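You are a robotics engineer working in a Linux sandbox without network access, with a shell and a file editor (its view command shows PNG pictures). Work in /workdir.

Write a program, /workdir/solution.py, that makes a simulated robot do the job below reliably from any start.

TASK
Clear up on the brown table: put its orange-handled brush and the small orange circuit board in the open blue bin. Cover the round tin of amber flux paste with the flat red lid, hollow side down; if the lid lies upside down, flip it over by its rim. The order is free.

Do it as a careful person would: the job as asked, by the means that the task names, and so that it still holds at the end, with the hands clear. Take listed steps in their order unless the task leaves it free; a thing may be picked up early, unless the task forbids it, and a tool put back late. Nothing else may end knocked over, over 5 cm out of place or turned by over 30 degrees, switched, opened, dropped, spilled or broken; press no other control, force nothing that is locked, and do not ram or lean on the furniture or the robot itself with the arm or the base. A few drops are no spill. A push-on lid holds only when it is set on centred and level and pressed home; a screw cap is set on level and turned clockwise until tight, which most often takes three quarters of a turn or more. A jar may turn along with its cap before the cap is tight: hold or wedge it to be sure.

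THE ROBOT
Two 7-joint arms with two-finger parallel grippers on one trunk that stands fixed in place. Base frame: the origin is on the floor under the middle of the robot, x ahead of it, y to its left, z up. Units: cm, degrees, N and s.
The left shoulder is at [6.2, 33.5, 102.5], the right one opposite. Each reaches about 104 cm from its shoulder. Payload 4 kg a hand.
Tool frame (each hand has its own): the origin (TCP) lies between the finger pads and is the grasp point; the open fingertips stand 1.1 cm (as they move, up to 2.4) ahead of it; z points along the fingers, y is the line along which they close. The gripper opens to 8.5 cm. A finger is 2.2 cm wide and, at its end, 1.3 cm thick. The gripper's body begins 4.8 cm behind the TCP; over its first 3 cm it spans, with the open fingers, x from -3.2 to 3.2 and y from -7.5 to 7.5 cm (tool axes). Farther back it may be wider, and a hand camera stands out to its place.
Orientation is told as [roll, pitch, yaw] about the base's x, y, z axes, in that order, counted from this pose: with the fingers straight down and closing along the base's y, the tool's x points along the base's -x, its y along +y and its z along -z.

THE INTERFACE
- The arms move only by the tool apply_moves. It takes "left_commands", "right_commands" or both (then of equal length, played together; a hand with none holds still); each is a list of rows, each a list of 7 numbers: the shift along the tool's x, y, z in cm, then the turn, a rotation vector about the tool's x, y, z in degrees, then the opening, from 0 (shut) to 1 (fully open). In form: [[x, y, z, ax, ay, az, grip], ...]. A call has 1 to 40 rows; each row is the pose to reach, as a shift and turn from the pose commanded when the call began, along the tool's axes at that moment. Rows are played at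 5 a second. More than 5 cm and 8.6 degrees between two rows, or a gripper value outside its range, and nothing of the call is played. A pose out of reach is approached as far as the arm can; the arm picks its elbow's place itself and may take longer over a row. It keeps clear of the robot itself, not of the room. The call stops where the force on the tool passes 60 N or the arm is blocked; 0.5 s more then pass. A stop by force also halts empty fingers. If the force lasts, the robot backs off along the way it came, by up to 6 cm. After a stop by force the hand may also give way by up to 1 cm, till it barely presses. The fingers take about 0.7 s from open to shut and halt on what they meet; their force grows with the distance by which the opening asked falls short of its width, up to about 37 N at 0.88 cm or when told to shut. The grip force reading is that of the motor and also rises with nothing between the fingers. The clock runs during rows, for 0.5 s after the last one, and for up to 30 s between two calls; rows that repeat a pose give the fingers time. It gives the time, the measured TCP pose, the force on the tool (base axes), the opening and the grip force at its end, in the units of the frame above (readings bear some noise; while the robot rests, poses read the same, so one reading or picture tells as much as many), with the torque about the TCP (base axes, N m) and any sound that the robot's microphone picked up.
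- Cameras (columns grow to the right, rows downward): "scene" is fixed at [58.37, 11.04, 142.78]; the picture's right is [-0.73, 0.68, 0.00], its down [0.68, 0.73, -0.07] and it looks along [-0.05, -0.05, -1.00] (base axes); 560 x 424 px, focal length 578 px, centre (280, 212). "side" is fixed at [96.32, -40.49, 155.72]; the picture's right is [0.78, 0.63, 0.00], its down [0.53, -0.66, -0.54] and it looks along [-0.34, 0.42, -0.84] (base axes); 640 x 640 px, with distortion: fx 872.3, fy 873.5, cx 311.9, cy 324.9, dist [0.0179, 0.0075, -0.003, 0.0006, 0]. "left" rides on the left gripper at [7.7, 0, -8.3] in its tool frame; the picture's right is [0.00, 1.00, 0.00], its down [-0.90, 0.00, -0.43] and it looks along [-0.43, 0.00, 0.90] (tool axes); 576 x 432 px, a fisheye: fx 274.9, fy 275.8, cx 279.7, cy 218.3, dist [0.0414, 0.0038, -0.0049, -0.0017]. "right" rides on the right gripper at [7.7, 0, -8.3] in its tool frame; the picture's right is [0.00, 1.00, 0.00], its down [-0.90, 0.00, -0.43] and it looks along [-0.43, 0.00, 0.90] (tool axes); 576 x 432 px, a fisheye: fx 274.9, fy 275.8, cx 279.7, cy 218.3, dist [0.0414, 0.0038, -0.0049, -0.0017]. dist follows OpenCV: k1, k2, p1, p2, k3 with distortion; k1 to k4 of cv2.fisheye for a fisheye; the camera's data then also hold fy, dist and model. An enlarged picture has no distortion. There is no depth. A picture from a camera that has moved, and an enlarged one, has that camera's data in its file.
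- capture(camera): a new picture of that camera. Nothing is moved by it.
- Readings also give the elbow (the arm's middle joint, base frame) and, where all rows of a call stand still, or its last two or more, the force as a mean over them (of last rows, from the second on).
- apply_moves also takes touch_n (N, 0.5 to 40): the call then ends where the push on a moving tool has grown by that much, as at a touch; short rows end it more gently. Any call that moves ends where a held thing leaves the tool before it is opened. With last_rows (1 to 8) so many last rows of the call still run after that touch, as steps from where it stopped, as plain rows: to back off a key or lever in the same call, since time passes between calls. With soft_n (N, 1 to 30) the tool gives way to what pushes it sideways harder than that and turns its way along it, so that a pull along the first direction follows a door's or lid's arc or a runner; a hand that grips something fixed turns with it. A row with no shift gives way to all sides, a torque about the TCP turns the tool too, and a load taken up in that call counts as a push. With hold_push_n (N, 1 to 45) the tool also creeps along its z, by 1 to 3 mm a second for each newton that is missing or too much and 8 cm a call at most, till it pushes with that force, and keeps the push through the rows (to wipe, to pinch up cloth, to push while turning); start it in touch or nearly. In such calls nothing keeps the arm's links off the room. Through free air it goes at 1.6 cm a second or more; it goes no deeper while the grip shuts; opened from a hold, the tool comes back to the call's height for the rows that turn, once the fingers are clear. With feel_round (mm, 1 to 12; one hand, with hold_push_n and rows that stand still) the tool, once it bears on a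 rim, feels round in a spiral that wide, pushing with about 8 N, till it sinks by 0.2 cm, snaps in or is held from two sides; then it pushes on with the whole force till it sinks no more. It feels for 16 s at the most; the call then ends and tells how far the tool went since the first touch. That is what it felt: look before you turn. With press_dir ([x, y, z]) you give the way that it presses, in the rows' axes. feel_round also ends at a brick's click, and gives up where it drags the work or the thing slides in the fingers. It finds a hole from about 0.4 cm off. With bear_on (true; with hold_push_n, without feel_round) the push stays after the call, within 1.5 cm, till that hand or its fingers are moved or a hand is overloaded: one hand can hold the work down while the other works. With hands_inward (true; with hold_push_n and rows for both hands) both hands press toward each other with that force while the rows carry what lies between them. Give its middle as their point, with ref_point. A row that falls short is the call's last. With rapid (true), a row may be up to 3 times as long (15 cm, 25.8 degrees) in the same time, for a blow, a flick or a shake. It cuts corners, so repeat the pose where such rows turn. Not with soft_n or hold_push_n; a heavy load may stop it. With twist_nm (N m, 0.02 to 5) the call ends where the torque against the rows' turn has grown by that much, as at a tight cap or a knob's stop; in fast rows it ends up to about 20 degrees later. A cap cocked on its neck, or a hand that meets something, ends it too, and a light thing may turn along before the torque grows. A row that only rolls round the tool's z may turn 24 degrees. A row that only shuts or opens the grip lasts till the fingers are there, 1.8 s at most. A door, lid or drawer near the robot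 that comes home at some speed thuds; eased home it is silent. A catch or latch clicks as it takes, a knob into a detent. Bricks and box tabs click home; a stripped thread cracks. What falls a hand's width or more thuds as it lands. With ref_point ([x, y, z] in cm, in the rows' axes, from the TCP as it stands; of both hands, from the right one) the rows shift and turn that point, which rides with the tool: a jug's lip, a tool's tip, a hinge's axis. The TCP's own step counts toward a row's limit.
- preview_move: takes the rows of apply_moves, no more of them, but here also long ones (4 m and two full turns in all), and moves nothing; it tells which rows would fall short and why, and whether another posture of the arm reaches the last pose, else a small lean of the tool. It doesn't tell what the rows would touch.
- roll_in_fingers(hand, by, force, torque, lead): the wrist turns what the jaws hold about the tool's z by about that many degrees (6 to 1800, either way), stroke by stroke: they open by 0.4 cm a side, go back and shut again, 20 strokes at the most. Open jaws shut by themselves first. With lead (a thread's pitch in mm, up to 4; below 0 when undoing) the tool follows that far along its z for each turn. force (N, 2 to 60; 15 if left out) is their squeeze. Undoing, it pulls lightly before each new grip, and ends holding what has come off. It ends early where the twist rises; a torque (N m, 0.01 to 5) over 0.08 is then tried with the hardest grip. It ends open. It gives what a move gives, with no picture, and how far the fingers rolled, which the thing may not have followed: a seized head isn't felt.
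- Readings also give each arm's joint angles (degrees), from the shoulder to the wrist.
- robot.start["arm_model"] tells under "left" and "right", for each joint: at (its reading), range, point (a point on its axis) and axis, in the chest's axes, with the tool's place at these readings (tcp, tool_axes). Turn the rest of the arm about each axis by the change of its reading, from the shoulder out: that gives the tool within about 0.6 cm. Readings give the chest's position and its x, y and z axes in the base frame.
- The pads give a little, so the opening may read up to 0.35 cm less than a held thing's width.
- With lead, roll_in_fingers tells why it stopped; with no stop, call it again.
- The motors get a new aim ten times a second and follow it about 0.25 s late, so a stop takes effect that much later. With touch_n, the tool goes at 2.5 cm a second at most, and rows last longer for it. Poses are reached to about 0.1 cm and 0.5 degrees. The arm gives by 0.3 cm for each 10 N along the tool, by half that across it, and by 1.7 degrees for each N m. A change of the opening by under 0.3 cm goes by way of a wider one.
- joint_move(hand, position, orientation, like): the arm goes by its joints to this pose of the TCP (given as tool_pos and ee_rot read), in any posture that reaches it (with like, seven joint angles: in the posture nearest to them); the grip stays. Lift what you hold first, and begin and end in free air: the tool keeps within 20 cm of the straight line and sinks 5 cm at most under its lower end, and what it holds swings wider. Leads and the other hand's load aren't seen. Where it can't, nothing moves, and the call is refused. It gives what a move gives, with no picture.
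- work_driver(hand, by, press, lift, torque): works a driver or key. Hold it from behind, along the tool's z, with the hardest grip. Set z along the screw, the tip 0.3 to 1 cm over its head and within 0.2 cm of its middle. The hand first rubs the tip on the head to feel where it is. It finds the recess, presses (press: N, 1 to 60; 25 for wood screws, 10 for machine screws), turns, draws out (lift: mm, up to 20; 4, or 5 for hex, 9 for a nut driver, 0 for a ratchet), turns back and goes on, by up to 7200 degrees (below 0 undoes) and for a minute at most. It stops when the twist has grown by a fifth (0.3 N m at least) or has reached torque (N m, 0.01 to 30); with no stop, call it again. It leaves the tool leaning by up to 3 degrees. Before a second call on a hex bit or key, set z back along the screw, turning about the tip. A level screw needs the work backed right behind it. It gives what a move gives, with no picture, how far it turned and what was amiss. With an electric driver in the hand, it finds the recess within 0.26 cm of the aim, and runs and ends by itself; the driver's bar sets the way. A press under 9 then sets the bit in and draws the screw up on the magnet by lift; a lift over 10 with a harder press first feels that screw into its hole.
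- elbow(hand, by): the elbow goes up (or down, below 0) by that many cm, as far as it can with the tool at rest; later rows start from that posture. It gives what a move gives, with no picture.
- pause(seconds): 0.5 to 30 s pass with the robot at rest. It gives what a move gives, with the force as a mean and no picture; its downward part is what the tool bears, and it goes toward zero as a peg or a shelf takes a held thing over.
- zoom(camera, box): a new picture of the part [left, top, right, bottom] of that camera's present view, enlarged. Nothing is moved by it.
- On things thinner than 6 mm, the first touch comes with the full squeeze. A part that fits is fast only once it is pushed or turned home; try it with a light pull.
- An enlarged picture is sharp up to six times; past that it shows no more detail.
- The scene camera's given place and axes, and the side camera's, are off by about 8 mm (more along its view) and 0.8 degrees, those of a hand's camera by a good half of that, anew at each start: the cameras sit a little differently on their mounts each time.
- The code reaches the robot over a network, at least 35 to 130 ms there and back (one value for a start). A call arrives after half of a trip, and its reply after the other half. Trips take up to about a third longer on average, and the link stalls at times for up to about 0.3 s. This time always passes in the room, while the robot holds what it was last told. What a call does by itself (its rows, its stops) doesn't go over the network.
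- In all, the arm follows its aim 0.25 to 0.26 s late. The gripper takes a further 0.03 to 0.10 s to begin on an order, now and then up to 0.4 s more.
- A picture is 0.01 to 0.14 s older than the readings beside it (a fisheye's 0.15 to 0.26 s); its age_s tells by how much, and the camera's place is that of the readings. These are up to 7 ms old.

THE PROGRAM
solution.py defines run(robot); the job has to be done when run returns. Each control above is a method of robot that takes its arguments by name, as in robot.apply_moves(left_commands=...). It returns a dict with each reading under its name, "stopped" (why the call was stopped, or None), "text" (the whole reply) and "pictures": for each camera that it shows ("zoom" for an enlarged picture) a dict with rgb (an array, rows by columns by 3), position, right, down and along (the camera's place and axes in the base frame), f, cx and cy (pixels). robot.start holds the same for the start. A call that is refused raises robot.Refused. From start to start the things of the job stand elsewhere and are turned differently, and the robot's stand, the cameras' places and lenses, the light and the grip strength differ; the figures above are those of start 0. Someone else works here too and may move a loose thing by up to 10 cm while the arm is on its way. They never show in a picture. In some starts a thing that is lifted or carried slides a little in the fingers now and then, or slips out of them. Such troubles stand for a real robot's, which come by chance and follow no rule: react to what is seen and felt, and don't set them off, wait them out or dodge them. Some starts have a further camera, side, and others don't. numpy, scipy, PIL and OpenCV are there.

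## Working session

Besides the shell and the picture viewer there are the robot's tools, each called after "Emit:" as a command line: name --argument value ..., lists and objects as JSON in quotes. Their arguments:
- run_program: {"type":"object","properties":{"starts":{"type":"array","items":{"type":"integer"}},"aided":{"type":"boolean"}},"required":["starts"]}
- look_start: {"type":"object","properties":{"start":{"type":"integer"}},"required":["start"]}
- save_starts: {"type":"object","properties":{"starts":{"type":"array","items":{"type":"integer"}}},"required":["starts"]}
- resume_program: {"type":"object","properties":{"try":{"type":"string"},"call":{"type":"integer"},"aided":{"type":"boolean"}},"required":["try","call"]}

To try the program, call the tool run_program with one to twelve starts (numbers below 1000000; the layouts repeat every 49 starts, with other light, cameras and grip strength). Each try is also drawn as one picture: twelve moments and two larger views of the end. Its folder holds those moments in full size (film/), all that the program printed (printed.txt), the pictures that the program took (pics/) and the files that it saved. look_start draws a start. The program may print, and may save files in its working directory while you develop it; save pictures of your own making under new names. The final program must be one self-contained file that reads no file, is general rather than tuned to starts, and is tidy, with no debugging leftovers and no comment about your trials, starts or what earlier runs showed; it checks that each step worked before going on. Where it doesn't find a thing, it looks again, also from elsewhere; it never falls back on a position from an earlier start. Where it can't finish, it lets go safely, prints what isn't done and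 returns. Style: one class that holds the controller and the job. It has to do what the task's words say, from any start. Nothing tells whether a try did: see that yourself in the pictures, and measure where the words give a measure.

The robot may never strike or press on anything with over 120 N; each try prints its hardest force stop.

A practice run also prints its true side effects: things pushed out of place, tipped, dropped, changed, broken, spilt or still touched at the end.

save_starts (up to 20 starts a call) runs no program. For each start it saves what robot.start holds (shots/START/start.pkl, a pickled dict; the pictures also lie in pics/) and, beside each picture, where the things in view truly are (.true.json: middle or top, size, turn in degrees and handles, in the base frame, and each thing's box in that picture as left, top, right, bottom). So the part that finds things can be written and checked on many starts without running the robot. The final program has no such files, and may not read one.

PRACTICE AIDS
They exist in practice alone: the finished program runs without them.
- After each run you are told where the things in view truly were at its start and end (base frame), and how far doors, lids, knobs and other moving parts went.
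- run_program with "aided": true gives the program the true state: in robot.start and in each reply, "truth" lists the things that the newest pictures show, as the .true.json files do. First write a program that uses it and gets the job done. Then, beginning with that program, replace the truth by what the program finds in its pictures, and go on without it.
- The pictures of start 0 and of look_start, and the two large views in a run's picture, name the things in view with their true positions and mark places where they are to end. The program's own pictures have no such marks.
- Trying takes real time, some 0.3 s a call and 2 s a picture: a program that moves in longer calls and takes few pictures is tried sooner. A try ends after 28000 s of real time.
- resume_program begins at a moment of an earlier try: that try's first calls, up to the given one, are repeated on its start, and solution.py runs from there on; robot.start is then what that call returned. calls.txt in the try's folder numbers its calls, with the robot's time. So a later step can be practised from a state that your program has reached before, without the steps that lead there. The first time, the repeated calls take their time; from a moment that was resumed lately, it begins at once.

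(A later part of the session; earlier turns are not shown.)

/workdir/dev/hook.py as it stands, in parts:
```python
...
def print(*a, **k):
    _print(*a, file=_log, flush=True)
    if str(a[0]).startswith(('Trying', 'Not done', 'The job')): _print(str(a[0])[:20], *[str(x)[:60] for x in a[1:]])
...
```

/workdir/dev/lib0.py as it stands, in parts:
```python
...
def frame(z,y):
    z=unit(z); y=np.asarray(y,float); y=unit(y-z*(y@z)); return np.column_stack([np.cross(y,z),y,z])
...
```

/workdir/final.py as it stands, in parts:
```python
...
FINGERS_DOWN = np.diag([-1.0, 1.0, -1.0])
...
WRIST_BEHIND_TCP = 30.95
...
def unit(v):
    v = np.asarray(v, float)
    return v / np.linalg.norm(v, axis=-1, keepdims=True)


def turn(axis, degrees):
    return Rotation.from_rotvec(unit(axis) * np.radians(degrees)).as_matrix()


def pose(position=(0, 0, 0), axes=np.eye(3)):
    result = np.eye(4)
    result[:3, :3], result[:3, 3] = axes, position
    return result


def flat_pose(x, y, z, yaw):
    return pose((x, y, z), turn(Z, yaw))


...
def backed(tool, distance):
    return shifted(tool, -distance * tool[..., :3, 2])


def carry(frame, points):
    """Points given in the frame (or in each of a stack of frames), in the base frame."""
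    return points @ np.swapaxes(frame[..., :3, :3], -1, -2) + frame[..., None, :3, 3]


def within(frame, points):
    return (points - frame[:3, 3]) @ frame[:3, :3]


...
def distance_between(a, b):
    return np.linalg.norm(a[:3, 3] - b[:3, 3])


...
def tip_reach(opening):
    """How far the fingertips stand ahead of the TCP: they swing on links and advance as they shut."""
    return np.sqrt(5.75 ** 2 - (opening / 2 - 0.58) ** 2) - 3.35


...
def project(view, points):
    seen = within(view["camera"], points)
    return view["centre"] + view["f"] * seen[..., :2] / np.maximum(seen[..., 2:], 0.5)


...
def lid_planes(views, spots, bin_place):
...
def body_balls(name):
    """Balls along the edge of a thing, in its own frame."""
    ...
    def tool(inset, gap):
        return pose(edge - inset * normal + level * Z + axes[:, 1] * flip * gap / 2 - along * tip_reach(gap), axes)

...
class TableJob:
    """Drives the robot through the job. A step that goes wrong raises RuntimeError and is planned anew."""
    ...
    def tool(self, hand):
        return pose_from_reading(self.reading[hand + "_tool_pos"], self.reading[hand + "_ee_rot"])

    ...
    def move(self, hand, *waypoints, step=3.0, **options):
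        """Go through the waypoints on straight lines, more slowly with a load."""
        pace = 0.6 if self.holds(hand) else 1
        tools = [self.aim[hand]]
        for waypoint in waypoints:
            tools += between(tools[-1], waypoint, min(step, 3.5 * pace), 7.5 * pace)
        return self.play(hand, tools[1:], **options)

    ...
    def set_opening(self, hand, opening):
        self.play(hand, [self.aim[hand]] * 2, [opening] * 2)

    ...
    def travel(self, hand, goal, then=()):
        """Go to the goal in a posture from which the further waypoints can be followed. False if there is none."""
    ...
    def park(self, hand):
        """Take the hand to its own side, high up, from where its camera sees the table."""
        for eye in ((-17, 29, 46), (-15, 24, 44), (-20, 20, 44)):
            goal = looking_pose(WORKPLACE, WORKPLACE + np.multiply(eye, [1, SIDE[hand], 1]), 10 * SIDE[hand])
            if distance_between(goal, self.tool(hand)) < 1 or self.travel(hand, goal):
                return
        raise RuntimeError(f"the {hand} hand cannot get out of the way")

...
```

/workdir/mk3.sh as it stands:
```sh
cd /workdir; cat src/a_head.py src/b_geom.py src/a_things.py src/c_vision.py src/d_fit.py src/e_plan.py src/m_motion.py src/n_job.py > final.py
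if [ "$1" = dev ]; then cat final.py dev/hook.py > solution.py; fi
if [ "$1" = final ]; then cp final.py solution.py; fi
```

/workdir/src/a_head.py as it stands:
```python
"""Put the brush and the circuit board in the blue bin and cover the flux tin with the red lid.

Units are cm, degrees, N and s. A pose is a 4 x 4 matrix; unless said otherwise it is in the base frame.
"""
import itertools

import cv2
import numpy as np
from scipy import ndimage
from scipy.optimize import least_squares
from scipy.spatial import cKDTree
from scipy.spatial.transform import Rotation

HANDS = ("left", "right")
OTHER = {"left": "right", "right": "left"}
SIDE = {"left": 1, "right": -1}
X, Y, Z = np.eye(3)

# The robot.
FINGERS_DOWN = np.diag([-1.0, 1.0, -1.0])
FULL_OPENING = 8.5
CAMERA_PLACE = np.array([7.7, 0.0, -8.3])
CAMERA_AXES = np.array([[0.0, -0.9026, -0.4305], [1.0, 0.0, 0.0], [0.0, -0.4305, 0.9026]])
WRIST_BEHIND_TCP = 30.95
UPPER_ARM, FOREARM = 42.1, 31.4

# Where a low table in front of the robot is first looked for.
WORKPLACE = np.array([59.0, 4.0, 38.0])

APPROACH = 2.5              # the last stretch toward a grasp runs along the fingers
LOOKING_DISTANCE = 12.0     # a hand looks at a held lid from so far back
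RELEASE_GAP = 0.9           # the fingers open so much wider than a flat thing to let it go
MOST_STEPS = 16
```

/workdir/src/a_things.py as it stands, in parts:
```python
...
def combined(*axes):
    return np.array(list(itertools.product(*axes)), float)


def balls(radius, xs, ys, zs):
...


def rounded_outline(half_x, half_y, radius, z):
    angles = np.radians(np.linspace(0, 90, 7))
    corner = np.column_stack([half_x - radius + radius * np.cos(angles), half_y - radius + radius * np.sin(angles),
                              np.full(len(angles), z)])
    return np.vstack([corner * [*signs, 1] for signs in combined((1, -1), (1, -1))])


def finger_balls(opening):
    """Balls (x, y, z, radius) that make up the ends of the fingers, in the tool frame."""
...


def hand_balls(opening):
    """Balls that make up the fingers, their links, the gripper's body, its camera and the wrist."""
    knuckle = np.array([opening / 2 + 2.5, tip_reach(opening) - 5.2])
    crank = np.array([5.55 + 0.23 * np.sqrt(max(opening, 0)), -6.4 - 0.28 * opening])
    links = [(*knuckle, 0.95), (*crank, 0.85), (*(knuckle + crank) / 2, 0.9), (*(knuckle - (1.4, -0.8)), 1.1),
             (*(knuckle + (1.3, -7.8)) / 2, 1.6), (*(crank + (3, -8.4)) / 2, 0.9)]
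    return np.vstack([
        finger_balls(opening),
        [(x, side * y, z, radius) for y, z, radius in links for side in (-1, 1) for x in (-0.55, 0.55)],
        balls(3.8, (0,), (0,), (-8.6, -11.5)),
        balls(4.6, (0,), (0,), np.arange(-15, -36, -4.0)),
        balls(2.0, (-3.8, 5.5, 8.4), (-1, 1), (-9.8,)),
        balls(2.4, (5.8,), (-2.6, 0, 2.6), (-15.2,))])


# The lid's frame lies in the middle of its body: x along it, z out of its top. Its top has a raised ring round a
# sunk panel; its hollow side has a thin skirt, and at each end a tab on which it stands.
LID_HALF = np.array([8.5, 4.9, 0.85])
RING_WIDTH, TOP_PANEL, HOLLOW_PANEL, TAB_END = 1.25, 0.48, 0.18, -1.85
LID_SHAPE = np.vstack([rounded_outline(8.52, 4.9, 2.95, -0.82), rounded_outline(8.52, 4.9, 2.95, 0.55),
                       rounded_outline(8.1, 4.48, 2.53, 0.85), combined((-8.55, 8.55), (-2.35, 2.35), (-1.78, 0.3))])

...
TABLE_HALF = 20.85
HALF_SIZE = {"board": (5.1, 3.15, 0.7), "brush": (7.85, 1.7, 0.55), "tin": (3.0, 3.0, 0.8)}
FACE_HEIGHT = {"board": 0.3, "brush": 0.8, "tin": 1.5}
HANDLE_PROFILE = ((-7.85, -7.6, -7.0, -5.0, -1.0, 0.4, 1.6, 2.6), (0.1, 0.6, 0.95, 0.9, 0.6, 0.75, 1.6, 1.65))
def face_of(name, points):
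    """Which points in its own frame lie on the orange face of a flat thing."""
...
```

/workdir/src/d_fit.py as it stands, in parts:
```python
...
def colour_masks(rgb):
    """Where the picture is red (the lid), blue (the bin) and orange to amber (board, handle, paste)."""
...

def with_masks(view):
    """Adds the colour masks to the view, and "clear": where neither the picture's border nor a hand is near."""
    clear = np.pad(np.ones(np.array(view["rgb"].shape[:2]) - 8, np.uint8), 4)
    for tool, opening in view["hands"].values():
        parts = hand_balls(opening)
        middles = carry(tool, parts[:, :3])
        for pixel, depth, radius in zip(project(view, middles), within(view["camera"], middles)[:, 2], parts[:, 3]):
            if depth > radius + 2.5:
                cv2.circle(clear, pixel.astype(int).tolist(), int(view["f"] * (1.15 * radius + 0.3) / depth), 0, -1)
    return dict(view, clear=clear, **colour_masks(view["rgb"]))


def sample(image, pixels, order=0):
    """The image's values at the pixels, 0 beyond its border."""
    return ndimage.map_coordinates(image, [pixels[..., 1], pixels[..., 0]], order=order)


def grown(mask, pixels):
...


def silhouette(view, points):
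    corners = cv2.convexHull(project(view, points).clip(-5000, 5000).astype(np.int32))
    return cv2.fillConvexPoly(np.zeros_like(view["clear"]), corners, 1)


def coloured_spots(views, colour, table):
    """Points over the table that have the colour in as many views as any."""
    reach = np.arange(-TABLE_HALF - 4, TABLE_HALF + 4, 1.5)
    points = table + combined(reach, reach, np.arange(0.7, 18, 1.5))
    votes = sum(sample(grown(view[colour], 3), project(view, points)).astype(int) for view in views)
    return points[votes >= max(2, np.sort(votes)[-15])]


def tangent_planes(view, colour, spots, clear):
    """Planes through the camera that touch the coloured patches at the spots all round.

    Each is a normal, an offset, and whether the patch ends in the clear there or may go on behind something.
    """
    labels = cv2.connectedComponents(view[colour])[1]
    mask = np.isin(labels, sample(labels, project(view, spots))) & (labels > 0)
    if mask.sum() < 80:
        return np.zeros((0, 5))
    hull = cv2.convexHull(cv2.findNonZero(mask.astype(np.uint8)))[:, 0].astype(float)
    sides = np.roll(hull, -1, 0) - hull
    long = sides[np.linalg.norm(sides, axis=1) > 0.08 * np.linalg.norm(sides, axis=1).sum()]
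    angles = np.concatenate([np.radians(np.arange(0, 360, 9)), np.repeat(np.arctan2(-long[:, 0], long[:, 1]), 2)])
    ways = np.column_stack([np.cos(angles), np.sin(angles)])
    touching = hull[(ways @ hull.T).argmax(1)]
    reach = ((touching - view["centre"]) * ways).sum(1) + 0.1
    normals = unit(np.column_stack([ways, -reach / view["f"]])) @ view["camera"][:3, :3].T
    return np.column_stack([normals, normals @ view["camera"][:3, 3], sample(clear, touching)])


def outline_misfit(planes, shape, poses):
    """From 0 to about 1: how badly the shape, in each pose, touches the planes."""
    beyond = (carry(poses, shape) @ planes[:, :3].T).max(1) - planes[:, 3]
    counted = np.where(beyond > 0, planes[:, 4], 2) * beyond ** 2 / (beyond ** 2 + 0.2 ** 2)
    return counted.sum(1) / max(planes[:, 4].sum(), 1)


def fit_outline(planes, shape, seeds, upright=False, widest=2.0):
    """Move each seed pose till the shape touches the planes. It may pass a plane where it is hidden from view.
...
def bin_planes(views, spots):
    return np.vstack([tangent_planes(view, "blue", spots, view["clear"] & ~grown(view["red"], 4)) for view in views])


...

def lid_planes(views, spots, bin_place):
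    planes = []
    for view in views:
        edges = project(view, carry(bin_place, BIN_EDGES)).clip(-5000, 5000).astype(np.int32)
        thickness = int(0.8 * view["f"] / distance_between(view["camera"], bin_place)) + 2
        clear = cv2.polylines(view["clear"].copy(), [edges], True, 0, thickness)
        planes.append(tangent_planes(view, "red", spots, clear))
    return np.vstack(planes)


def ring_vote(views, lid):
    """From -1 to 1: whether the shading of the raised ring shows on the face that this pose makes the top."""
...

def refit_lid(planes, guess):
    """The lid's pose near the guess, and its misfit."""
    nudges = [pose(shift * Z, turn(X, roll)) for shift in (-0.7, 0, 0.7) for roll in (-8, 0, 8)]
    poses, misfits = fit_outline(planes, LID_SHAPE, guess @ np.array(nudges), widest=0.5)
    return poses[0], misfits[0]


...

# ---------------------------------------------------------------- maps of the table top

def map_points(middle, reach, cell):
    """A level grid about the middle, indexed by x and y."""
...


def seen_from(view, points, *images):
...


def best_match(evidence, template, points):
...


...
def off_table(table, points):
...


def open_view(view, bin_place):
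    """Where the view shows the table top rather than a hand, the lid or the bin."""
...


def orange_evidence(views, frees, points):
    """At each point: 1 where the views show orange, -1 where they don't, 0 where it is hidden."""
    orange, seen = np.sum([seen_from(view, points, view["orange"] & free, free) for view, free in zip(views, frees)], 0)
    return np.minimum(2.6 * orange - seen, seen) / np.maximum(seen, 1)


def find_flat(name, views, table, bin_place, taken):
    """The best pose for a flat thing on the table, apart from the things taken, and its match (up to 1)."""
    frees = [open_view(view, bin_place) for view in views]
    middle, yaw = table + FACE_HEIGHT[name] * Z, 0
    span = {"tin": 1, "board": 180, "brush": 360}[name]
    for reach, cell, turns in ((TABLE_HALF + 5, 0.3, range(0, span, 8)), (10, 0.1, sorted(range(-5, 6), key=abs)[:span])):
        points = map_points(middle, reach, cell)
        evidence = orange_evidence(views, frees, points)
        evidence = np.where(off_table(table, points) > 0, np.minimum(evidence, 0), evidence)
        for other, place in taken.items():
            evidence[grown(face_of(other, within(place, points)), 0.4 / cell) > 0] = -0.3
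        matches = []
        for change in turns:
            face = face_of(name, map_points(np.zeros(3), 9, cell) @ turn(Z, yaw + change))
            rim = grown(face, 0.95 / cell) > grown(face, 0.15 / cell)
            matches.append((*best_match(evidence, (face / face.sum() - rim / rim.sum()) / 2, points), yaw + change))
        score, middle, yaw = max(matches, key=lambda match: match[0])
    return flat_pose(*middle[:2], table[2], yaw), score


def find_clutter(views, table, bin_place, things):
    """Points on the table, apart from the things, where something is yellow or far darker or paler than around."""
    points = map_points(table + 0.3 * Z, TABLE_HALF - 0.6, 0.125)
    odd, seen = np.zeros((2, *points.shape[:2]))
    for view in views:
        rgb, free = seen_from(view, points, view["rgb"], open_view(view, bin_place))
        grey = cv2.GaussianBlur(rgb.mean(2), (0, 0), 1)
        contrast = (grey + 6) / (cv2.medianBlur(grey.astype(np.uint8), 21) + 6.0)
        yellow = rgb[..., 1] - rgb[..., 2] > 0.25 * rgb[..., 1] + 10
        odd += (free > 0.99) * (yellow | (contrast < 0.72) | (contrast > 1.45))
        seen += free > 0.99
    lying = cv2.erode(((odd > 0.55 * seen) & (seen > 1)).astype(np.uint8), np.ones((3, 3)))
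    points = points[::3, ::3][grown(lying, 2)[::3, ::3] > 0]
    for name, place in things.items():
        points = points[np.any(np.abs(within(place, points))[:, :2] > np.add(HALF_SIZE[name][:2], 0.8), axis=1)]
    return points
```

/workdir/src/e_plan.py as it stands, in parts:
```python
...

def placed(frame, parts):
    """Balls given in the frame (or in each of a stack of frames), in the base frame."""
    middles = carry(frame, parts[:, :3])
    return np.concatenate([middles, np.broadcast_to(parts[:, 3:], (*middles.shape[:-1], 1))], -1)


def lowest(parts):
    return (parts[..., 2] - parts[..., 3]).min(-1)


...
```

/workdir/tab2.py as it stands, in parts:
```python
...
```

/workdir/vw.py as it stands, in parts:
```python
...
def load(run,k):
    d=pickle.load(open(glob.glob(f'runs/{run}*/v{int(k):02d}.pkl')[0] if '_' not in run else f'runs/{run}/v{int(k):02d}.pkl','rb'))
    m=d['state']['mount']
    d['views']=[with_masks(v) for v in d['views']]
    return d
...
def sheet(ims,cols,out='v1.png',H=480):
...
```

View /workdir/v1.png

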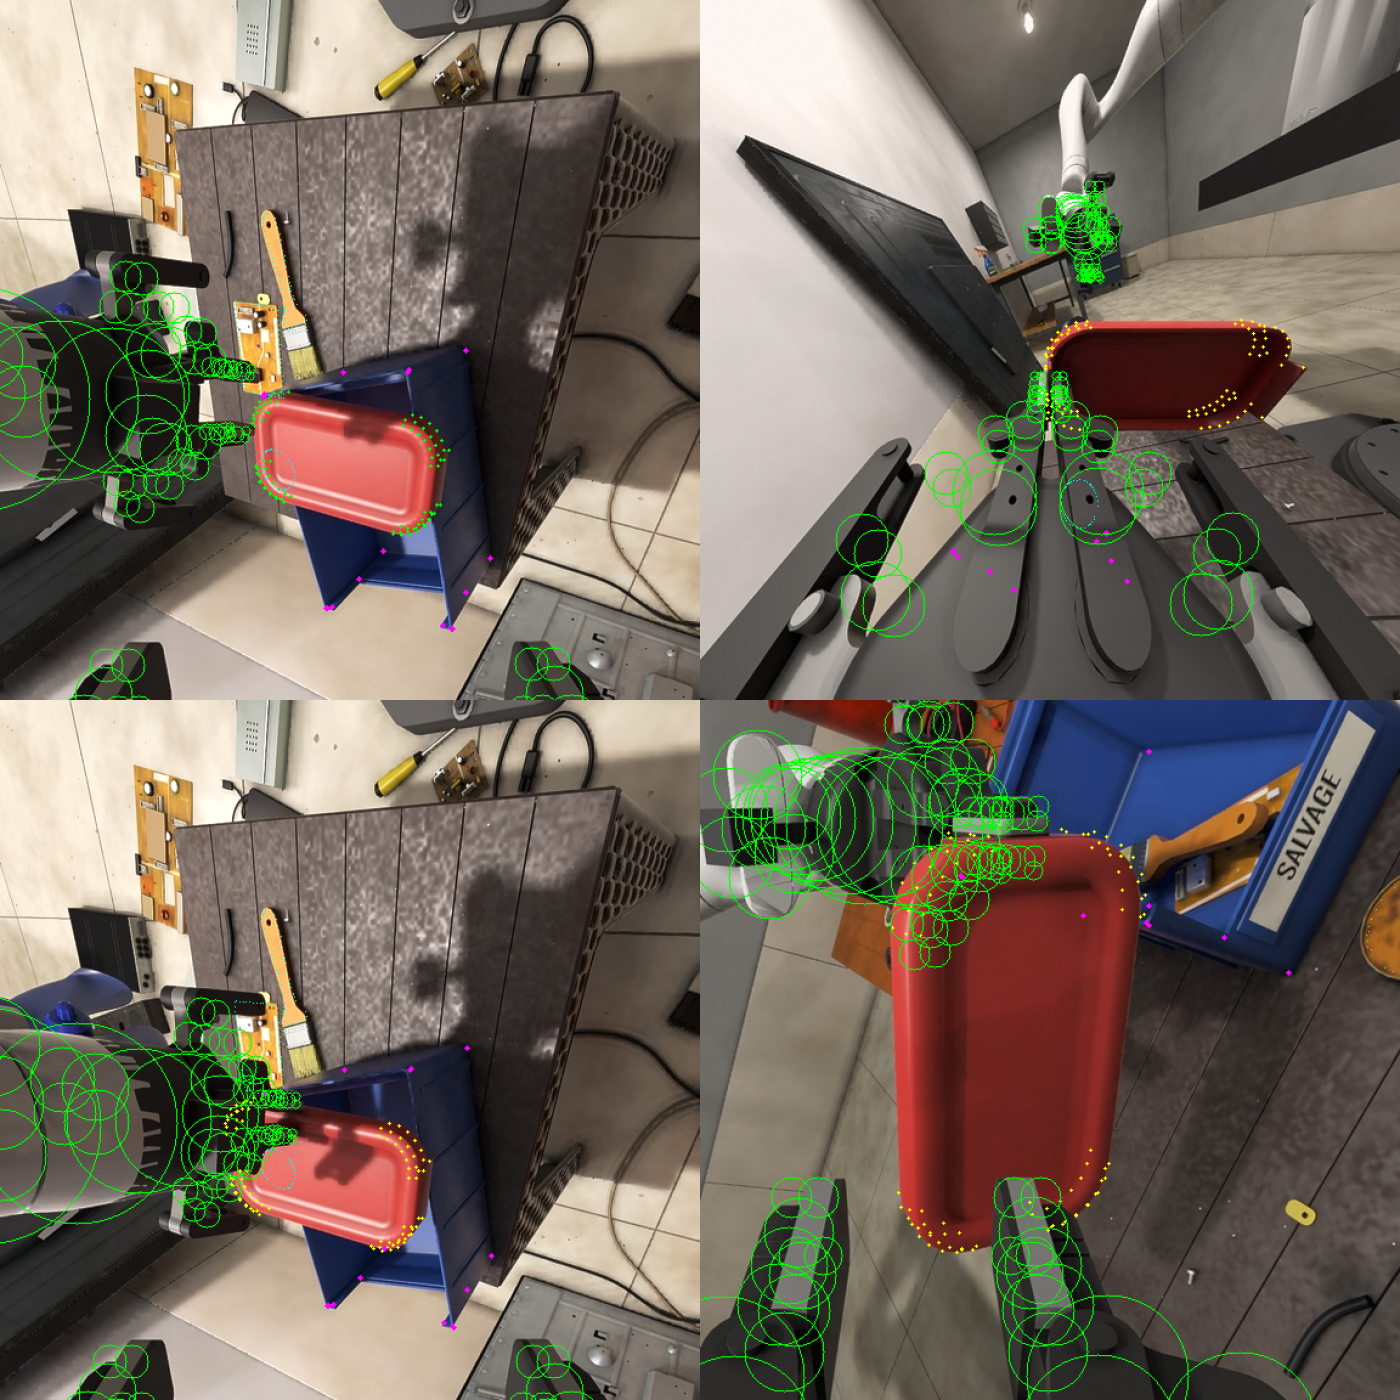

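```bash
cd /workdir && cat > t9.py <<'E'
exec(open('vw.py').read().split("if __name__")[0])
ims=[]
for run,k,i,h in (('016_start2',20,0,'left'),('016_start6',4,0,'right'),('016_start6',12,0,'left'),('016_start6',4,1,'right'),('016_start6',8,1,'right'),('016_start2',20,1,'left')):
    d=load(run,k); v=d['views'][i]; T,o=v['hands'][h]; im=np.ascontiguousarray((255*(v['rgb'][...,::-1]/255)**.6).astype(np.uint8))
    P=combined((0,),(-7,-6,-5,5,6,7),(-2,-4,-6,-8))
    q=project(v,carry(T,P))
    for p,c in zip(q,P): cv2.circle(im,p.astype(int).tolist(),2,(0,0,255) if c[2]==-4 else (0,255,0),-1)
    if v['hand']!=h:
        c=project(v,carry(T,np.array([[0,0,-4.]])))[0].astype(int); r=int(v['f']*10/distance_between(T,v['camera'])); im=im[max(0,c[1]-r):c[1]+r,max(0,c[0]-r):c[0]+r]
    ims.append(im); print(o,im.shape)
sheet(ims,3,H=460)
E
python3 t9.py
```

```text
0.36 (576, 576, 3)
2.87 (576, 576, 3)
8.02 (576, 576, 3)
2.87 (228, 228, 3)
1.28 (218, 218, 3)
0.36 (306, 394, 3)
```

View /workdir/v1.png

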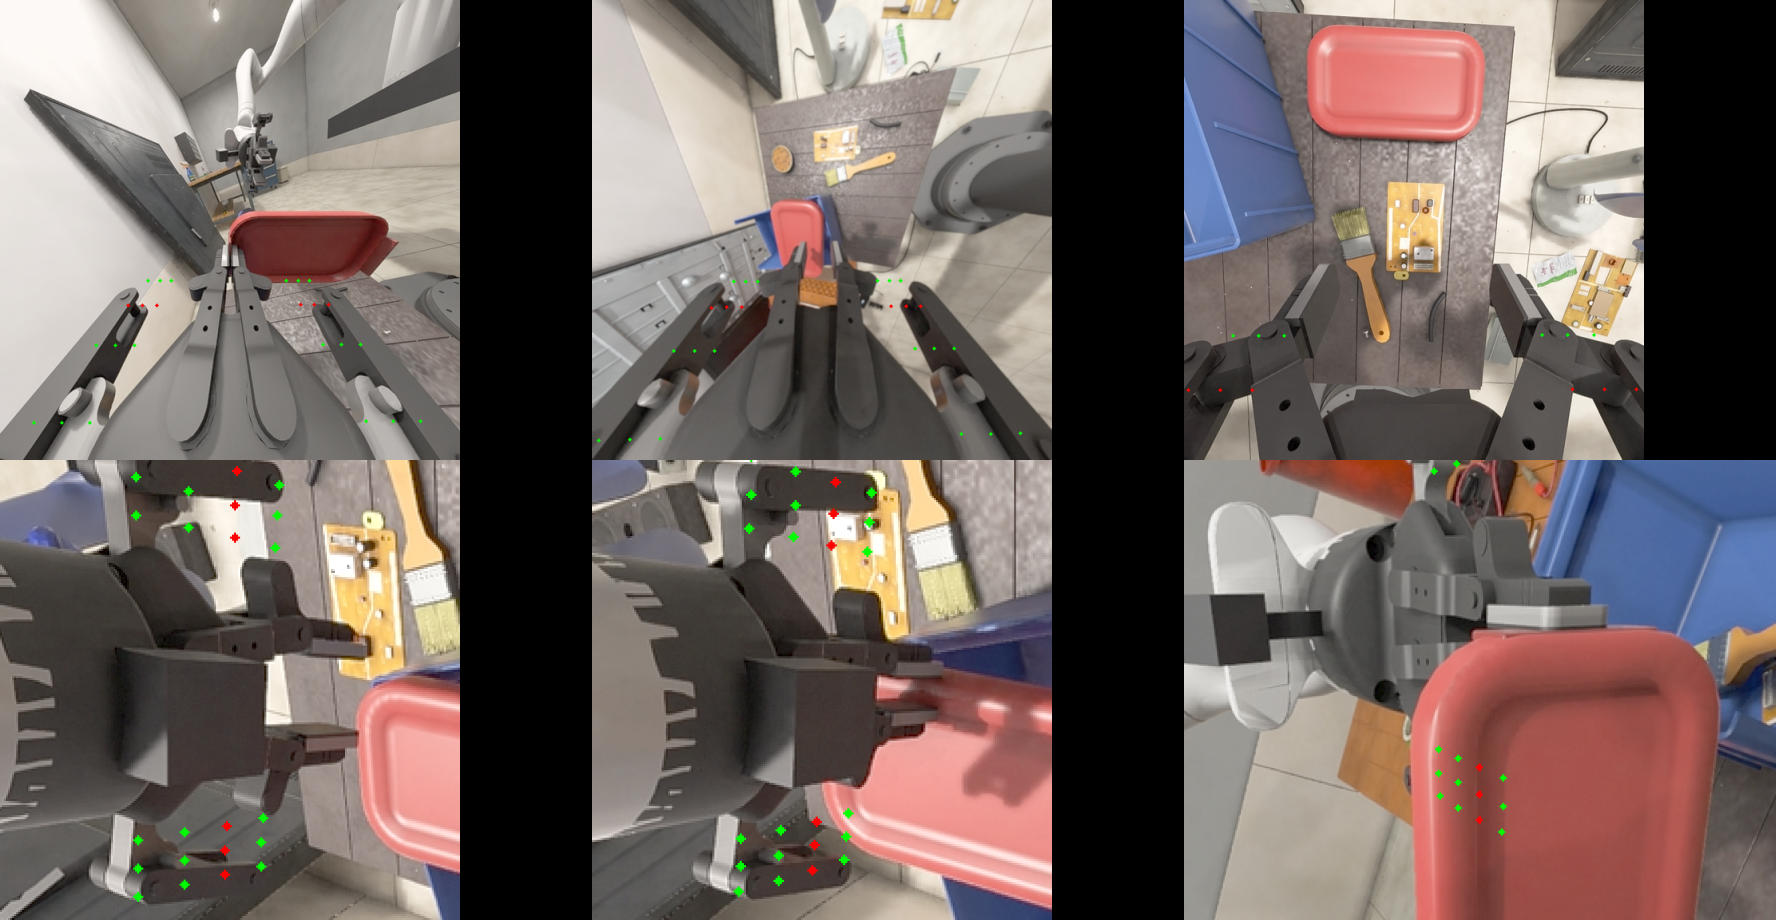

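```bash
cd /workdir && python3 tab2.py 4 5 8 10 16 20 25 29 30 33 35 41 44 45 | cut -c1-110
```

```text
  4 S L:56,12,39.8 y-92 t173 B:74,12 y0 A:54,12 y137 T:78,-7 R:54,-2 y16
  5 S L:56,18,39.5 y-89 t173 B:74,18 y0 A:56,21 y-18 T:78,-5 R:54,3 y16
  8 S L:50,10,39.8 y-74 t173 B:70,9 y-170 A:55,-12 y-89 T:53,5 R:49,-7 y16
 10 S L:55,9,39.1 y-90 t178 B:72,16 y173 A:60,-12 y-108 T:76,-14 R:54,-2 y16
 16 S L:50,6,39.7 y-86 t173 B:71,8 y177 A:48,4 y172 T:64,-11 R:49,-7 y16
 20 S L:54,18,39.4 y-114 t175 B:74,18 y0 A:59,13 y-75 T:69,-2 R:54,3 y16
 25 S L:56,19,39.9 y-101 t173 B:74,18 y0 A:47,17 y70 T:60,12 R:54,3 y16
 29 S L:52,13,39.6 y-90 t173 B:68,12 y0 A:51,9 y-85 T:65,-6 R:49,-2 y16
 30 S L:53,21,39.6 y-85 t174 B:69,14 y5 A:51,19 y12 T:66,-5 R:49,3 y16
 33 S L:51,12,39.5 y-91 t175 B:68,12 y0 A:50,15 y-133 T:69,-7 R:49,-2 y16
 35 S L:56,13,39.4 y-92 t173 B:74,12 y0 A:58,10 y178 T:71,-7 R:54,-2 y16
 41 S L:73,15,38.8 y-86 t180 B:56,22 y-180 A:60,-2 y-89 T:75,-5 R:54,3 y16
 44 S L:56,12,38.8 y-90 t180 B:74,12 y0 A:60,-13 y95 T:74,-10 R:54,-2 y16
 45 S L:54,17,39.8 y-89 t173 B:69,13 y-172 A:55,-8 y-89 T:56,11 R:49,-2 y16
```

```bash
cd /workdir && cat > dev/x1.py <<'E'
def run(robot):
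    j = TableJob(robot); h = "left"
    def binpos():
        r = robot.capture(camera="scene")
        return [np.array(t["centre"] + [t["yaw"]]) for t in r["truth"] if t["name"] == "parts bin"][0]
    def at(x, y, z, yaw): return pose((x, y, z), turn(Z, yaw) @ FINGERS_DOWN)
    j.park("right"); b = binpos(); print(b)
    for o, z, d in ((0, 41.5, 3.5), (0, 41.5, -3.5), (2.5, 41.5, 2.5), (5.0, 41.5, -2), (0, 46, 4.5), (2.5, 46, -4.0)):
        j.set_opening(h, o)
        j.travel(h, at(b[0], b[1], 60, 90)); j.move(h, at(b[0], b[1], z, 90), step=.7, touch_n=5); zz = j.tool(h)[2, 3]
        j.move(h, at(b[0] + d, b[1], zz, 90), step=.3); x = j.tool(h)[0, 3]; n = binpos(); j.move(h, at(n[0], n[1], zz, 90), step=.5); j.move(h, at(n[0], n[1], 60, 90))
        n = binpos(); print("open", o, "z %.1f" % zz, "tool from bin middle %.2f" % (x - n[0]), n); b = n
    for z, d in ((41.2, 7), (41.2, -10)):
        j.set_opening(h, 0); j.move(h, at(b[0], b[1], z, 90), step=.7, touch_n=5); zz = j.tool(h)[2, 3]
        j.move(h, at(b[0], b[1] + d, zz, 90), step=.3); y = j.tool(h)[1, 3]; j.move(h, at(b[0], b[1] + d / 3, zz, 90), step=.5); j.move(h, at(b[0], b[1], 60, 90))
        n = binpos(); print("along z %.1f" % zz, "tool from bin middle %.2f" % (y - n[1]), n, j.tool(h)[:3, 0].round(1)); b = n
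E
sh mk3.sh x; cat final.py dev/x1.py > solution.py
```

```text
(no output)
```

Emit:
run_program --starts '[41]' --aided true

```text
start 41: the program ran to its end; ended at 149 s after 69 calls; force stops 0; side effects: screw tipped; parts bin was pushed out of place; picture: runs/017_start41/film.png
truly, at the start (base frame, cm): flat brush middle [54.1, 2.7, 38.5], turned 16.0 degrees; parts bin middle [56.4, 21.7, 44.2], turned -180.0 degrees; audio board middle [60.1, -2.5, 38.7], turned -89.0 degrees; lid middle [72.8, 15.1, 38.8], turned -86.0 degrees; tin of flux paste middle [75.3, -4.9, 38.8], turned 153.0 degrees; piece of sleeving middle [49.7, -5.4, 38.3]; brass lug middle [54.5, -1.2, 38.1], turned -89.0 degrees; fan rotor middle [61.3, -38.0, 39.4], turned to -0.0 degrees (shut 0.0, open 360.0)
truly, at the end (base frame, cm): flat brush middle [53.9, 1.4, 38.5], turned 0.0 degrees; parts bin middle [55.0, 14.5, 44.2], turned -180.0 degrees; audio board middle [60.1, -3.5, 38.7], turned -90.0 degrees; lid middle [72.8, 15.1, 38.8], turned -86.0 degrees; tin of flux paste middle [75.3, -4.9, 38.8], turned 153.0 degrees; brass lug middle [54.5, -1.2, 38.1], turned -89.0 degrees; brown table middle [60.9, 9.1, 19.0], turned -90.0 degrees; piece of sleeving middle [49.7, -5.4, 38.3]; fan rotor middle [61.3, -38.0, 39.4], turned to -0.0 degrees (shut 0.0, open 360.0)
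truly, parts that move: fan rotor turns from 0 (shut) to 360 (open) degrees: -0 at the start, -0 to -0 on the way, -0 at the end; small pliers handle turns from 0 (shut) to 30 (open) degrees: 0 at the start, 0 to 0 on the way, 0 at the end
[  56.4   21.7   44.2 -180. ]
open 0 z 41.5 tool from bin middle 3.05 [ 56.9  21.7  44.2 180. ]
open 0 z 41.5 tool from bin middle -2.97 [  56.3   21.8   44.2 -180. ]
open 2.5 z 41.5 tool from bin middle 1.99 [ 56.8  21.8  44.2 180. ]
open 5.0 z 41.6 tool from bin middle -0.71 [  55.5   21.9   44.2 -179. ]
open 0 z 45.9 tool from bin middle 3.27 [  56.6   22.    44.2 -180. ]
open 2.5 z 46.0 tool from bin middle -2.10 [  54.7   22.1   44.2 -179. ]
along z 41.2 tool from bin middle 7.07 [  54.7   22.1   44.2 -179. ] [-0. -1.  0.]
along z 41.2 tool from bin middle -2.39 [  55.    14.5   44.2 -180. ] [-0. -1.  0.]
```

```bash
cd /workdir && cat > t9.py <<'E'
exec(open('vw.py').read().split("if __name__")[0])
d=load('016_start6',4); st=d['state']; ims=[]
for v in d['views']:
    pl=lid_planes([v],carry(st['lid'],body_balls('lid')[:,:3]),st['bin'])
    b=(carry(st['lid'],LID_SHAPE)@pl[:,:3].T).max(0)-pl[:,3]
    print(v['f'],b.round(1),pl[:,4].astype(int))
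    im=v['rgb'][...,::-1].copy(); im[v['red']>0]=(0,255,0); ims.append(im)
d=load('016_start3',5)
for v in d['views']:
    im=v['rgb'][...,::-1].copy(); im[v['red']>0]=(0,255,0); ims.append(im)
sheet(ims,4,H=400)
E
python3 t9.py
```

```text
134.3 [ 0.1  0.1  0.1  0.1  0.1  0.2  0.1  0.2  0.1  0.1  0.2  0.1  0.4  0.8  0.5  0.3  0.2  0.1  0.1 -0.1 -0.  -0.1 -0.1 -0.2 -0.3 -0.3 -0.3 -0.3 -0.3 -0.3 -0.2 -0.   0.  -0.  -0.1 -0.1 -0.1  0.  -0.
  0.   0.8  0.8 -0.  -0.   0.1  0.1] [0 0 1 1 1 1 1 1 1 1 1 0 0 0 0 0 0 0 0 1 1 1 1 1 1 1 1 1 1 1 1 0 0 1 1 1 0 0 0 0 0 0 1 1 0 0]
405.8 [ 0.2  0.2  0.2  0.2  0.1  0.1  0.1  0.1  0.1  0.1  0.1  0.  -0.1 -0.  -0.   0.   0.  -0.8 -1.6 -2.2 -2.2 -2.  -1.6 -1.2 -0.6 -0.1 -0.   0.1  0.1  0.1  0.  -0.   0.   0.   0.   0.1  0.1  0.1  0.1
  0.1  0.2  0.2 -0.  -0.   0.   0.  -0.  -0.   0.1  0.1] [1 1 1 1 0 1 1 1 1 1 1 1 1 1 1 1 1 0 0 0 0 0 0 0 0 0 0 0 0 0 0 0 0 1 1 1 1 1 1 1 1 1 1 1 0 0 0 0 0 0]
```

View /workdir/v1.png

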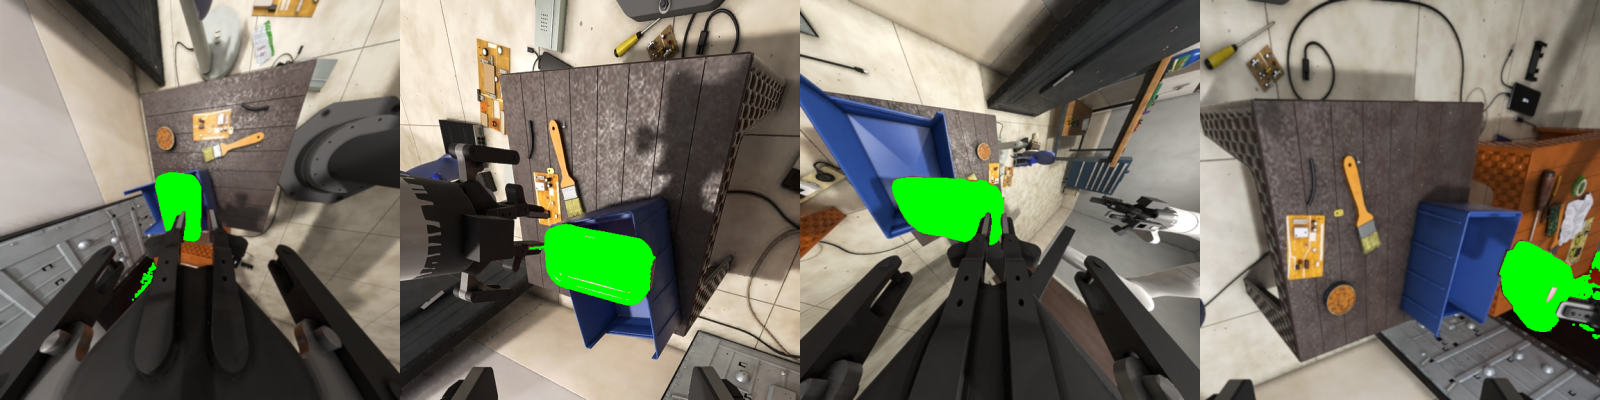

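```bash
cd /workdir && grep -n "refused" runs/016_start14/printed.txt | cut -c1-120 | sed 's/^[0-9]*://' | sort | uniq -c; sed -n '88,100p' runs/016_start14/calls.txt | cut -c1-260; ls runs/016_start14 | head -20
```

```text
    312    refused joint_move it found no way there; nothing moved
88 167.7 s apply_moves
89 168.8 s pause
90 168.8 s zoom
91 177.8 s apply_moves
92 179.5 s apply_moves
93 179.6 s preview_move
94 180.1 s preview_move
95 181.3 s apply_moves
96 181.4 s preview_move
97 181.9 s preview_move
98 183.1 s apply_moves
99 183.2 s preview_move
100 183.6 s preview_move
calls.txt
film
film.png
pics
printed.txt
solution.py
v01.pkl
v02.pkl
v03.pkl
v04.pkl
v05.pkl
v06.pkl
v07.pkl
v08.pkl
v09.pkl
v10.pkl
v11.pkl
v12.pkl
v13.pkl
v14.pkl
```

```bash
cd /workdir && python3 - <<'E'
def sub(f,a,b,n=1):
    s=open(f).read(); assert a in s,(f,a); open(f,'w').write(s.replace(a,b,n))
def block(f,a,b,new):
    s=open(f).read(); i=s.index(a); j=s.index(b,i+1) if b else len(s); open(f,'w').write(s[:i]+new+s[j:])
block('src/a_things.py','def hand_balls',"# The lid's frame",'''def hand_balls(opening):
    """Balls that make up the fingers, their knuckles, the gripper's body, its camera and the wrist."""
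    knuckle = np.array([opening / 2 + 2.5, tip_reach(opening) - 5.2])
    links = [(*knuckle, 1.0), (*(knuckle - (1.4, -0.8)), 1.1), (*(knuckle + (1.3, -7.8)) / 2, 1.6)]
    return np.vstack([
        finger_balls(opening),
        [(x, side * y, z, radius) for y, z, radius in links for side in (-1, 1) for x in (-0.55, 0.55)],
        balls(3.8, (0,), (0,), (-8.6, -11.5)),
        balls(4.6, (0,), (0,), np.arange(-15, -36, -4.0)),
        balls(2.0, (-3.8, 5.5, 8.4), (-1, 1), (-9.8,)),
        balls(2.4, (5.8,), (-2.6, 0, 2.6), (-15.2,))])


def arm_balls(tool, opening, elbow):
    """Balls on all of an arm that may hide something from a camera, in the base frame."""
    links = np.vstack([balls(1.0, (0,), (-6.7, 6.7), np.arange(-9, -3.5)), balls(1.0, (0,), (-5, 5), (-8.6,))])
    forearm = np.linspace(backed(tool, WRIST_BEHIND_TCP)[:3, 3], elbow, 8)
    return np.vstack([placed(tool, np.vstack([hand_balls(opening), links])), np.column_stack([forearm, np.full(8, 5.5)])])


''')
sub('src/a_things.py','''def rounded_outline(''','''def placed(frame, parts):
    """Balls given in the frame (or in each of a stack of frames), in the base frame."""
    middles = carry(frame, parts[:, :3])
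    return np.concatenate([middles, np.broadcast_to(parts[:, 3:], (*middles.shape[:-1], 1))], -1)


def rounded_outline(''')
block('src/e_plan.py','def placed(','def lowest(','')
sub('src/a_things.py','''FACE_HEIGHT =''','''FLAT_BOXES = {"board": [(0, 0, HALF_SIZE["board"])], "brush": [(-3.5, 0, (4.35, 1, 0.55)), (4.35, 0, (3.5, 1.7, 0.55))],
              "tin": [(0, yaw, (3, 1.25, 0.8)) for yaw in (0, 45, 90, 135)]}       # x of the middle, yaw, half size
FACE_HEIGHT =''')
f='src/d_fit.py'
block(f,'def with_masks(','def sample(','''def hidden_by(view, parts):
    """Where these balls, taken a little larger, hide the picture."""
    rows, columns = view["rgb"].shape[:2]
    pixels = combined(np.arange(1.5, rows, 4), np.arange(1.5, columns, 4))[:, ::-1]
    rays = unit(np.column_stack([pixels - view["centre"], np.full(len(pixels), view["f"])]))
    middles = within(view["camera"], parts[:, :3])
    sines = (parts[:, 3] + 0.3) / np.linalg.norm(middles, axis=1)
    hit = (rays @ unit(middles[sines < 0.65]).T > np.sqrt(1 - sines[sines < 0.65] ** 2)).any(1)
    return cv2.resize(hit.reshape(-1, len(np.arange(1.5, columns, 4))).astype(np.uint8), (columns, rows))


def with_masks(view):
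    """Adds the colour masks to the view, and "clear": where neither the picture's border nor the robot is near."""
    hidden = hidden_by(view, view["robot"])
    clear = np.pad(1 - grown(hidden, 3)[4:-4, 4:-4], 4)
    return dict(view, clear=clear, **{name: mask & ~hidden for name, mask in colour_masks(view["rgb"]).items()})


''')
block(f,'def silhouette(','def coloured_spots(','''def silhouette(view, points, margin=0.0):
    """Where the hull of the points, or what lies within the margin of it, shows in the picture."""
    points = (points[:, None] + margin * unit(combined(*[(-1, 0.01, 1)] * 3))).reshape(-1, 3)
    corners = cv2.convexHull(project(view, points).clip(-5000, 5000).astype(np.int32))
    return cv2.fillConvexPoly(np.zeros_like(view["clear"]), corners, 1)


''')
block(f,'def tangent_planes(','def outline_misfit(','''def tangent_planes(view, colour, spots, clear, margin):
    """Planes through the camera that touch the coloured patches at the spots all round, within the margin of them.

    Each is a normal, an offset, and whether the patch ends in the clear there or may go on behind something.
    """
    region = silhouette(view, spots, margin)
    labels = cv2.connectedComponents(view[colour] & region)[1]
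    mask = np.isin(labels, sample(labels, project(view, spots))) & (labels > 0)
    if mask.sum() < 80:
        return np.zeros((0, 5))
    hull = cv2.convexHull(cv2.findNonZero(mask.astype(np.uint8)))[:, 0].astype(float)
    sides = np.roll(hull, -1, 0) - hull
    long = sides[np.linalg.norm(sides, axis=1) > 0.08 * np.linalg.norm(sides, axis=1).sum()]
    angles = np.concatenate([np.radians(np.arange(0, 360, 9)), np.repeat(np.arctan2(-long[:, 0], long[:, 1]), 2)])
    ways = np.column_stack([np.cos(angles), np.sin(angles)])
    touching = hull[(ways @ hull.T).argmax(1)]
    reach = ((touching - view["centre"]) * ways).sum(1) + 0.1
    normals = unit(np.column_stack([ways, -reach / view["f"]])) @ view["camera"][:3, :3].T
    planes = np.column_stack([normals, normals @ view["camera"][:3, 3], sample(clear, touching)])
    return planes[sample(grown(1 - region, 2), touching) == 0]


''')
sub(f,'np.where(beyond > 0, planes[:, 4], 2) * beyond','np.where(beyond > 0, planes[:, 4], 1 + planes[:, 4]) * beyond')
sub(f,'''    return np.vstack([tangent_planes(view, "blue", spots, view["clear"] & ~grown(view["red"], 4)) for view in views])''',
'''    return np.vstack([tangent_planes(view, "blue", spots, view["clear"] & ~grown(view["red"], 4), 13) for view in views])''')
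sub(f,'def lid_planes(views, spots, bin_place):','def lid_planes(views, spots, bin_place, margin):')
sub(f,'tangent_planes(view, "red", spots, clear))','tangent_planes(view, "red", spots, clear, margin))')
block(f,'def refit_lid(','# ---------------------------------------------------------------- maps','''def refit_lid(views, lid, bin_place, margins):
    """Fit the lid's pose to its outline within ever narrower margins. Gives the pose and its misfit."""
    nudges = np.array([pose(shift * Z, turn(X, roll)) for shift in (-0.7, 0, 0.7) for roll in (-8, 0, 8)])
    for margin in margins:
        planes = lid_planes(views, carry(lid, body_balls("lid")[:, :3]), bin_place, margin + 0.85)
        if planes[:, 4].sum() < 20:
            return lid, np.inf
        poses, misfits = fit_outline(planes, LID_SHAPE, lid @ nudges, widest=margin / 3 + 0.2)
        lid = poses[0]
    return lid, misfits[0]


def find_lid(views, table, bin_place):
    """The pose of the lid at rest, or None."""
    spots = coloured_spots(views, "red", table)
    if not len(spots):
        return None
    seeds = [pose(spots.mean(0), Rotation.from_euler("xyz", angles, degrees=True).as_matrix())
             for angles in combined(range(0, 360, 60), (-50, 0, 50), range(0, 180, 45))]
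    rough = fit_outline(lid_planes(views, spots, bin_place, 9), LID_SHAPE, seeds)[0][0]
    either_way_up = [refit_lid(views, guess, bin_place, (1.2,)) for guess in (rough, rough @ pose(-0.5 * Z, turn(X, 180)))]
    lid, misfit = min(either_way_up, key=lambda fit: fit[1] - 0.12 * ring_vote(views, fit[0]))
    return lid if misfit < 0.7 and carry(lid, LID_SHAPE)[:, 2].min() > table[2] - 0.8 else None


''')
block(f,'def orange_evidence(','def find_clutter(','''def orange_evidence(views, frees, points):
    """At each point: 1 where the views show orange, -1 where they don't, 0 where it is hidden. Sharp views count more."""
    sights = [view["camera"][:3, 3] - points for view in views]
    weights = [(view["f"] * sight[..., 2] / (sight ** 2).sum(-1) / 4.5) ** 2 for view, sight in zip(views, sights)]
    orange, seen = np.sum([weight * np.array(seen_from(view, points, view["orange"] & free, free))
                           for view, free, weight in zip(views, frees, weights)], 0)
    return np.minimum(2.3 * orange - seen, seen) / np.maximum(seen, 1)


def find_flat(name, views, table, bin_place, taken, near=None):
    """The best pose for a flat thing on the table, apart from the things taken, and its match (up to 1)."""
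    frees = [open_view(view, bin_place) for view in views]
    span = {"tin": 1, "board": 180, "brush": 360}[name]
    stages = [(TABLE_HALF + 5, 0.3, range(0, span, 8)), (10, 0.1, sorted(range(-5, 6), key=abs)[:span])]
    middle, yaw = (table, 0) if near is None else (near[:3, 3], np.degrees(np.arctan2(near[1, 0], near[0, 0])))
    for reach, cell, turns in stages[near is not None:]:
        points = map_points([*middle[:2], table[2] + FACE_HEIGHT[name]], reach, cell)
        evidence = orange_evidence(views, frees, points)
        evidence = np.where(off_table(table, points) > 0, np.minimum(evidence, 0), evidence)
        for other, place in taken.items():
            evidence[grown(face_of(other, within(place, points)), 0.4 / cell) > 0] = -0.3
        matches = []
        for change in turns:
            face = face_of(name, map_points(np.zeros(3), 9, cell) @ turn(Z, yaw + change))
            rim = grown(face, 0.95 / cell) > grown(face, 0.15 / cell)
            matches.append((*best_match(evidence, (face / face.sum() - rim / rim.sum()) / 2, points), yaw + change))
        score, middle, yaw = max(matches, key=lambda match: match[0])
    return flat_pose(*middle[:2], table[2], yaw), score


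''')
s=open('vw.py').read()
s=s.replace("d['views']=[with_masks(v) for v in d['views']]","""for v in d['views']:
        if 'robot' not in v: v['robot']=np.vstack([arm_balls(T,o,backed(T,31)[:3,3]) for T,o in v['hands'].values()])
    d['views']=[with_masks(v) for v in d['views']]""")
open('vw.py','w').write(s)
E
cat > t10.py <<'E'
# lid tracking on pickled glances
exec(open('vw.py').read().split("if __name__")[0])
import time
for run in sys.argv[1:]:
  for f in sorted(glob.glob(f'runs/{run}*/v*.pkl')):
    r=f.split('/')[1]; k=int(f[-6:-4]); d=load(r,k); st=d['state']; L=st['load']
    if len(d['views'])<2 or st['bin'] is None or 'lid' not in d['truth']: continue
    if L and L['name']=='lid': g=d['views'][0]['hands'][L['hand']][0]@L['place']
    elif st['lid'] is not None and min(distance_between(st['lid'],T) for T,o in d['views'][0]['hands'].values())<16: g=st['lid']
    else: continue
    t0=time.time(); P,m=refit_lid(d['views'],g,st['bin'],(4,1.5,.7)); t=d['truth']['lid']
    n=lid_planes(d['views'],carry(P,body_balls('lid')[:,:3]),st['bin'],1.55)[:,4].sum()
    print(r[4:],k,'held' if L else 'rest','guess',g[:3,3]-t['centre'],'fit',P[:3,3]-t['centre'],'tilt %.0f %.0f/%d'%(np.degrees(np.arccos(g[2,2])),np.degrees(np.arccos(P[2,2])),t['tilt']),'m %.2f n %d %.1fs'%(m,n,time.time()-t0))
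E
python3 t10.py 016 | awk '!($1=="start3" && $2>6)'
```

```text
start14 5 held guess [ 1.   -1.24  1.81] fit [ 0.09  0.05 -0.14] tilt 179 165/165 m 0.12 n 55 0.1s
start14 6 held guess [ 0.   -0.29 -0.19] fit [-0.01 -0.14 -0.18] tilt 102 104/103 m 0.09 n 52 0.1s
start14 7 held guess [0.31 1.42 0.04] fit [ 0.05 -0.11 -0.  ] tilt 101 91/91 m 0.12 n 63 0.1s
start14 8 held guess [-0.01 -0.04  0.07] fit [ 0.15 -0.2  -0.05] tilt 0 2/1 m 0.27 n 65 0.1s
start2 19 held guess [0.13 0.06 0.15] fit [ 0.11  0.08 -0.21] tilt 178 178/179 m 0.09 n 52 0.1s
start2 20 held guess [ 0.06 -0.17 -0.01] fit [-0.02 -0.02 -0.06] tilt 90 90/90 m 0.05 n 64 0.1s
start2 21 held guess [-0.07  0.08 -0.12] fit [ 0.04 -0.13 -0.06] tilt 90 89/89 m 0.15 n 70 0.1s
start2 22 held guess [ 0.03 -0.02  0.02] fit [-0.02 -0.01  0.09] tilt 0 1/2 m 0.24 n 77 0.1s
start3 4 rest guess [-0.    0.16 -0.12] fit [-0.16  0.11  0.11] tilt 55 54/55 m 0.22 n 64 0.1s
start3 5 held guess [ 0.18 -0.02 -0.12] fit [0.83 1.04 0.86] tilt 55 64/54 m 0.59 n 60 0.1s
start3 6 held guess [ 0.18 -0.03 -0.11] fit [0.86 1.   0.81] tilt 55 63/54 m 0.55 n 57 0.1s
start6 4 rest guess [ 0.04  0.   -0.09] fit [ 0.11 -0.23 -0.18] tilt 5 4/4 m 0.11 n 62 0.1s
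start6 7 rest guess [ 0.01 -0.02 -0.06] fit [ 0.15 -0.23 -0.18] tilt 4 4/4 m 0.10 n 65 0.1s
start6 8 held guess [ 0.1  -0.24  0.06] fit [ 0.14 -0.18 -0.3 ] tilt 4 4/4 m 0.14 n 57 0.1s
start6 9 held guess [-0.06 -0.07 -0.02] fit [ 0.01 -0.13 -0.16] tilt 0 2/1 m 0.22 n 64 0.1s
```

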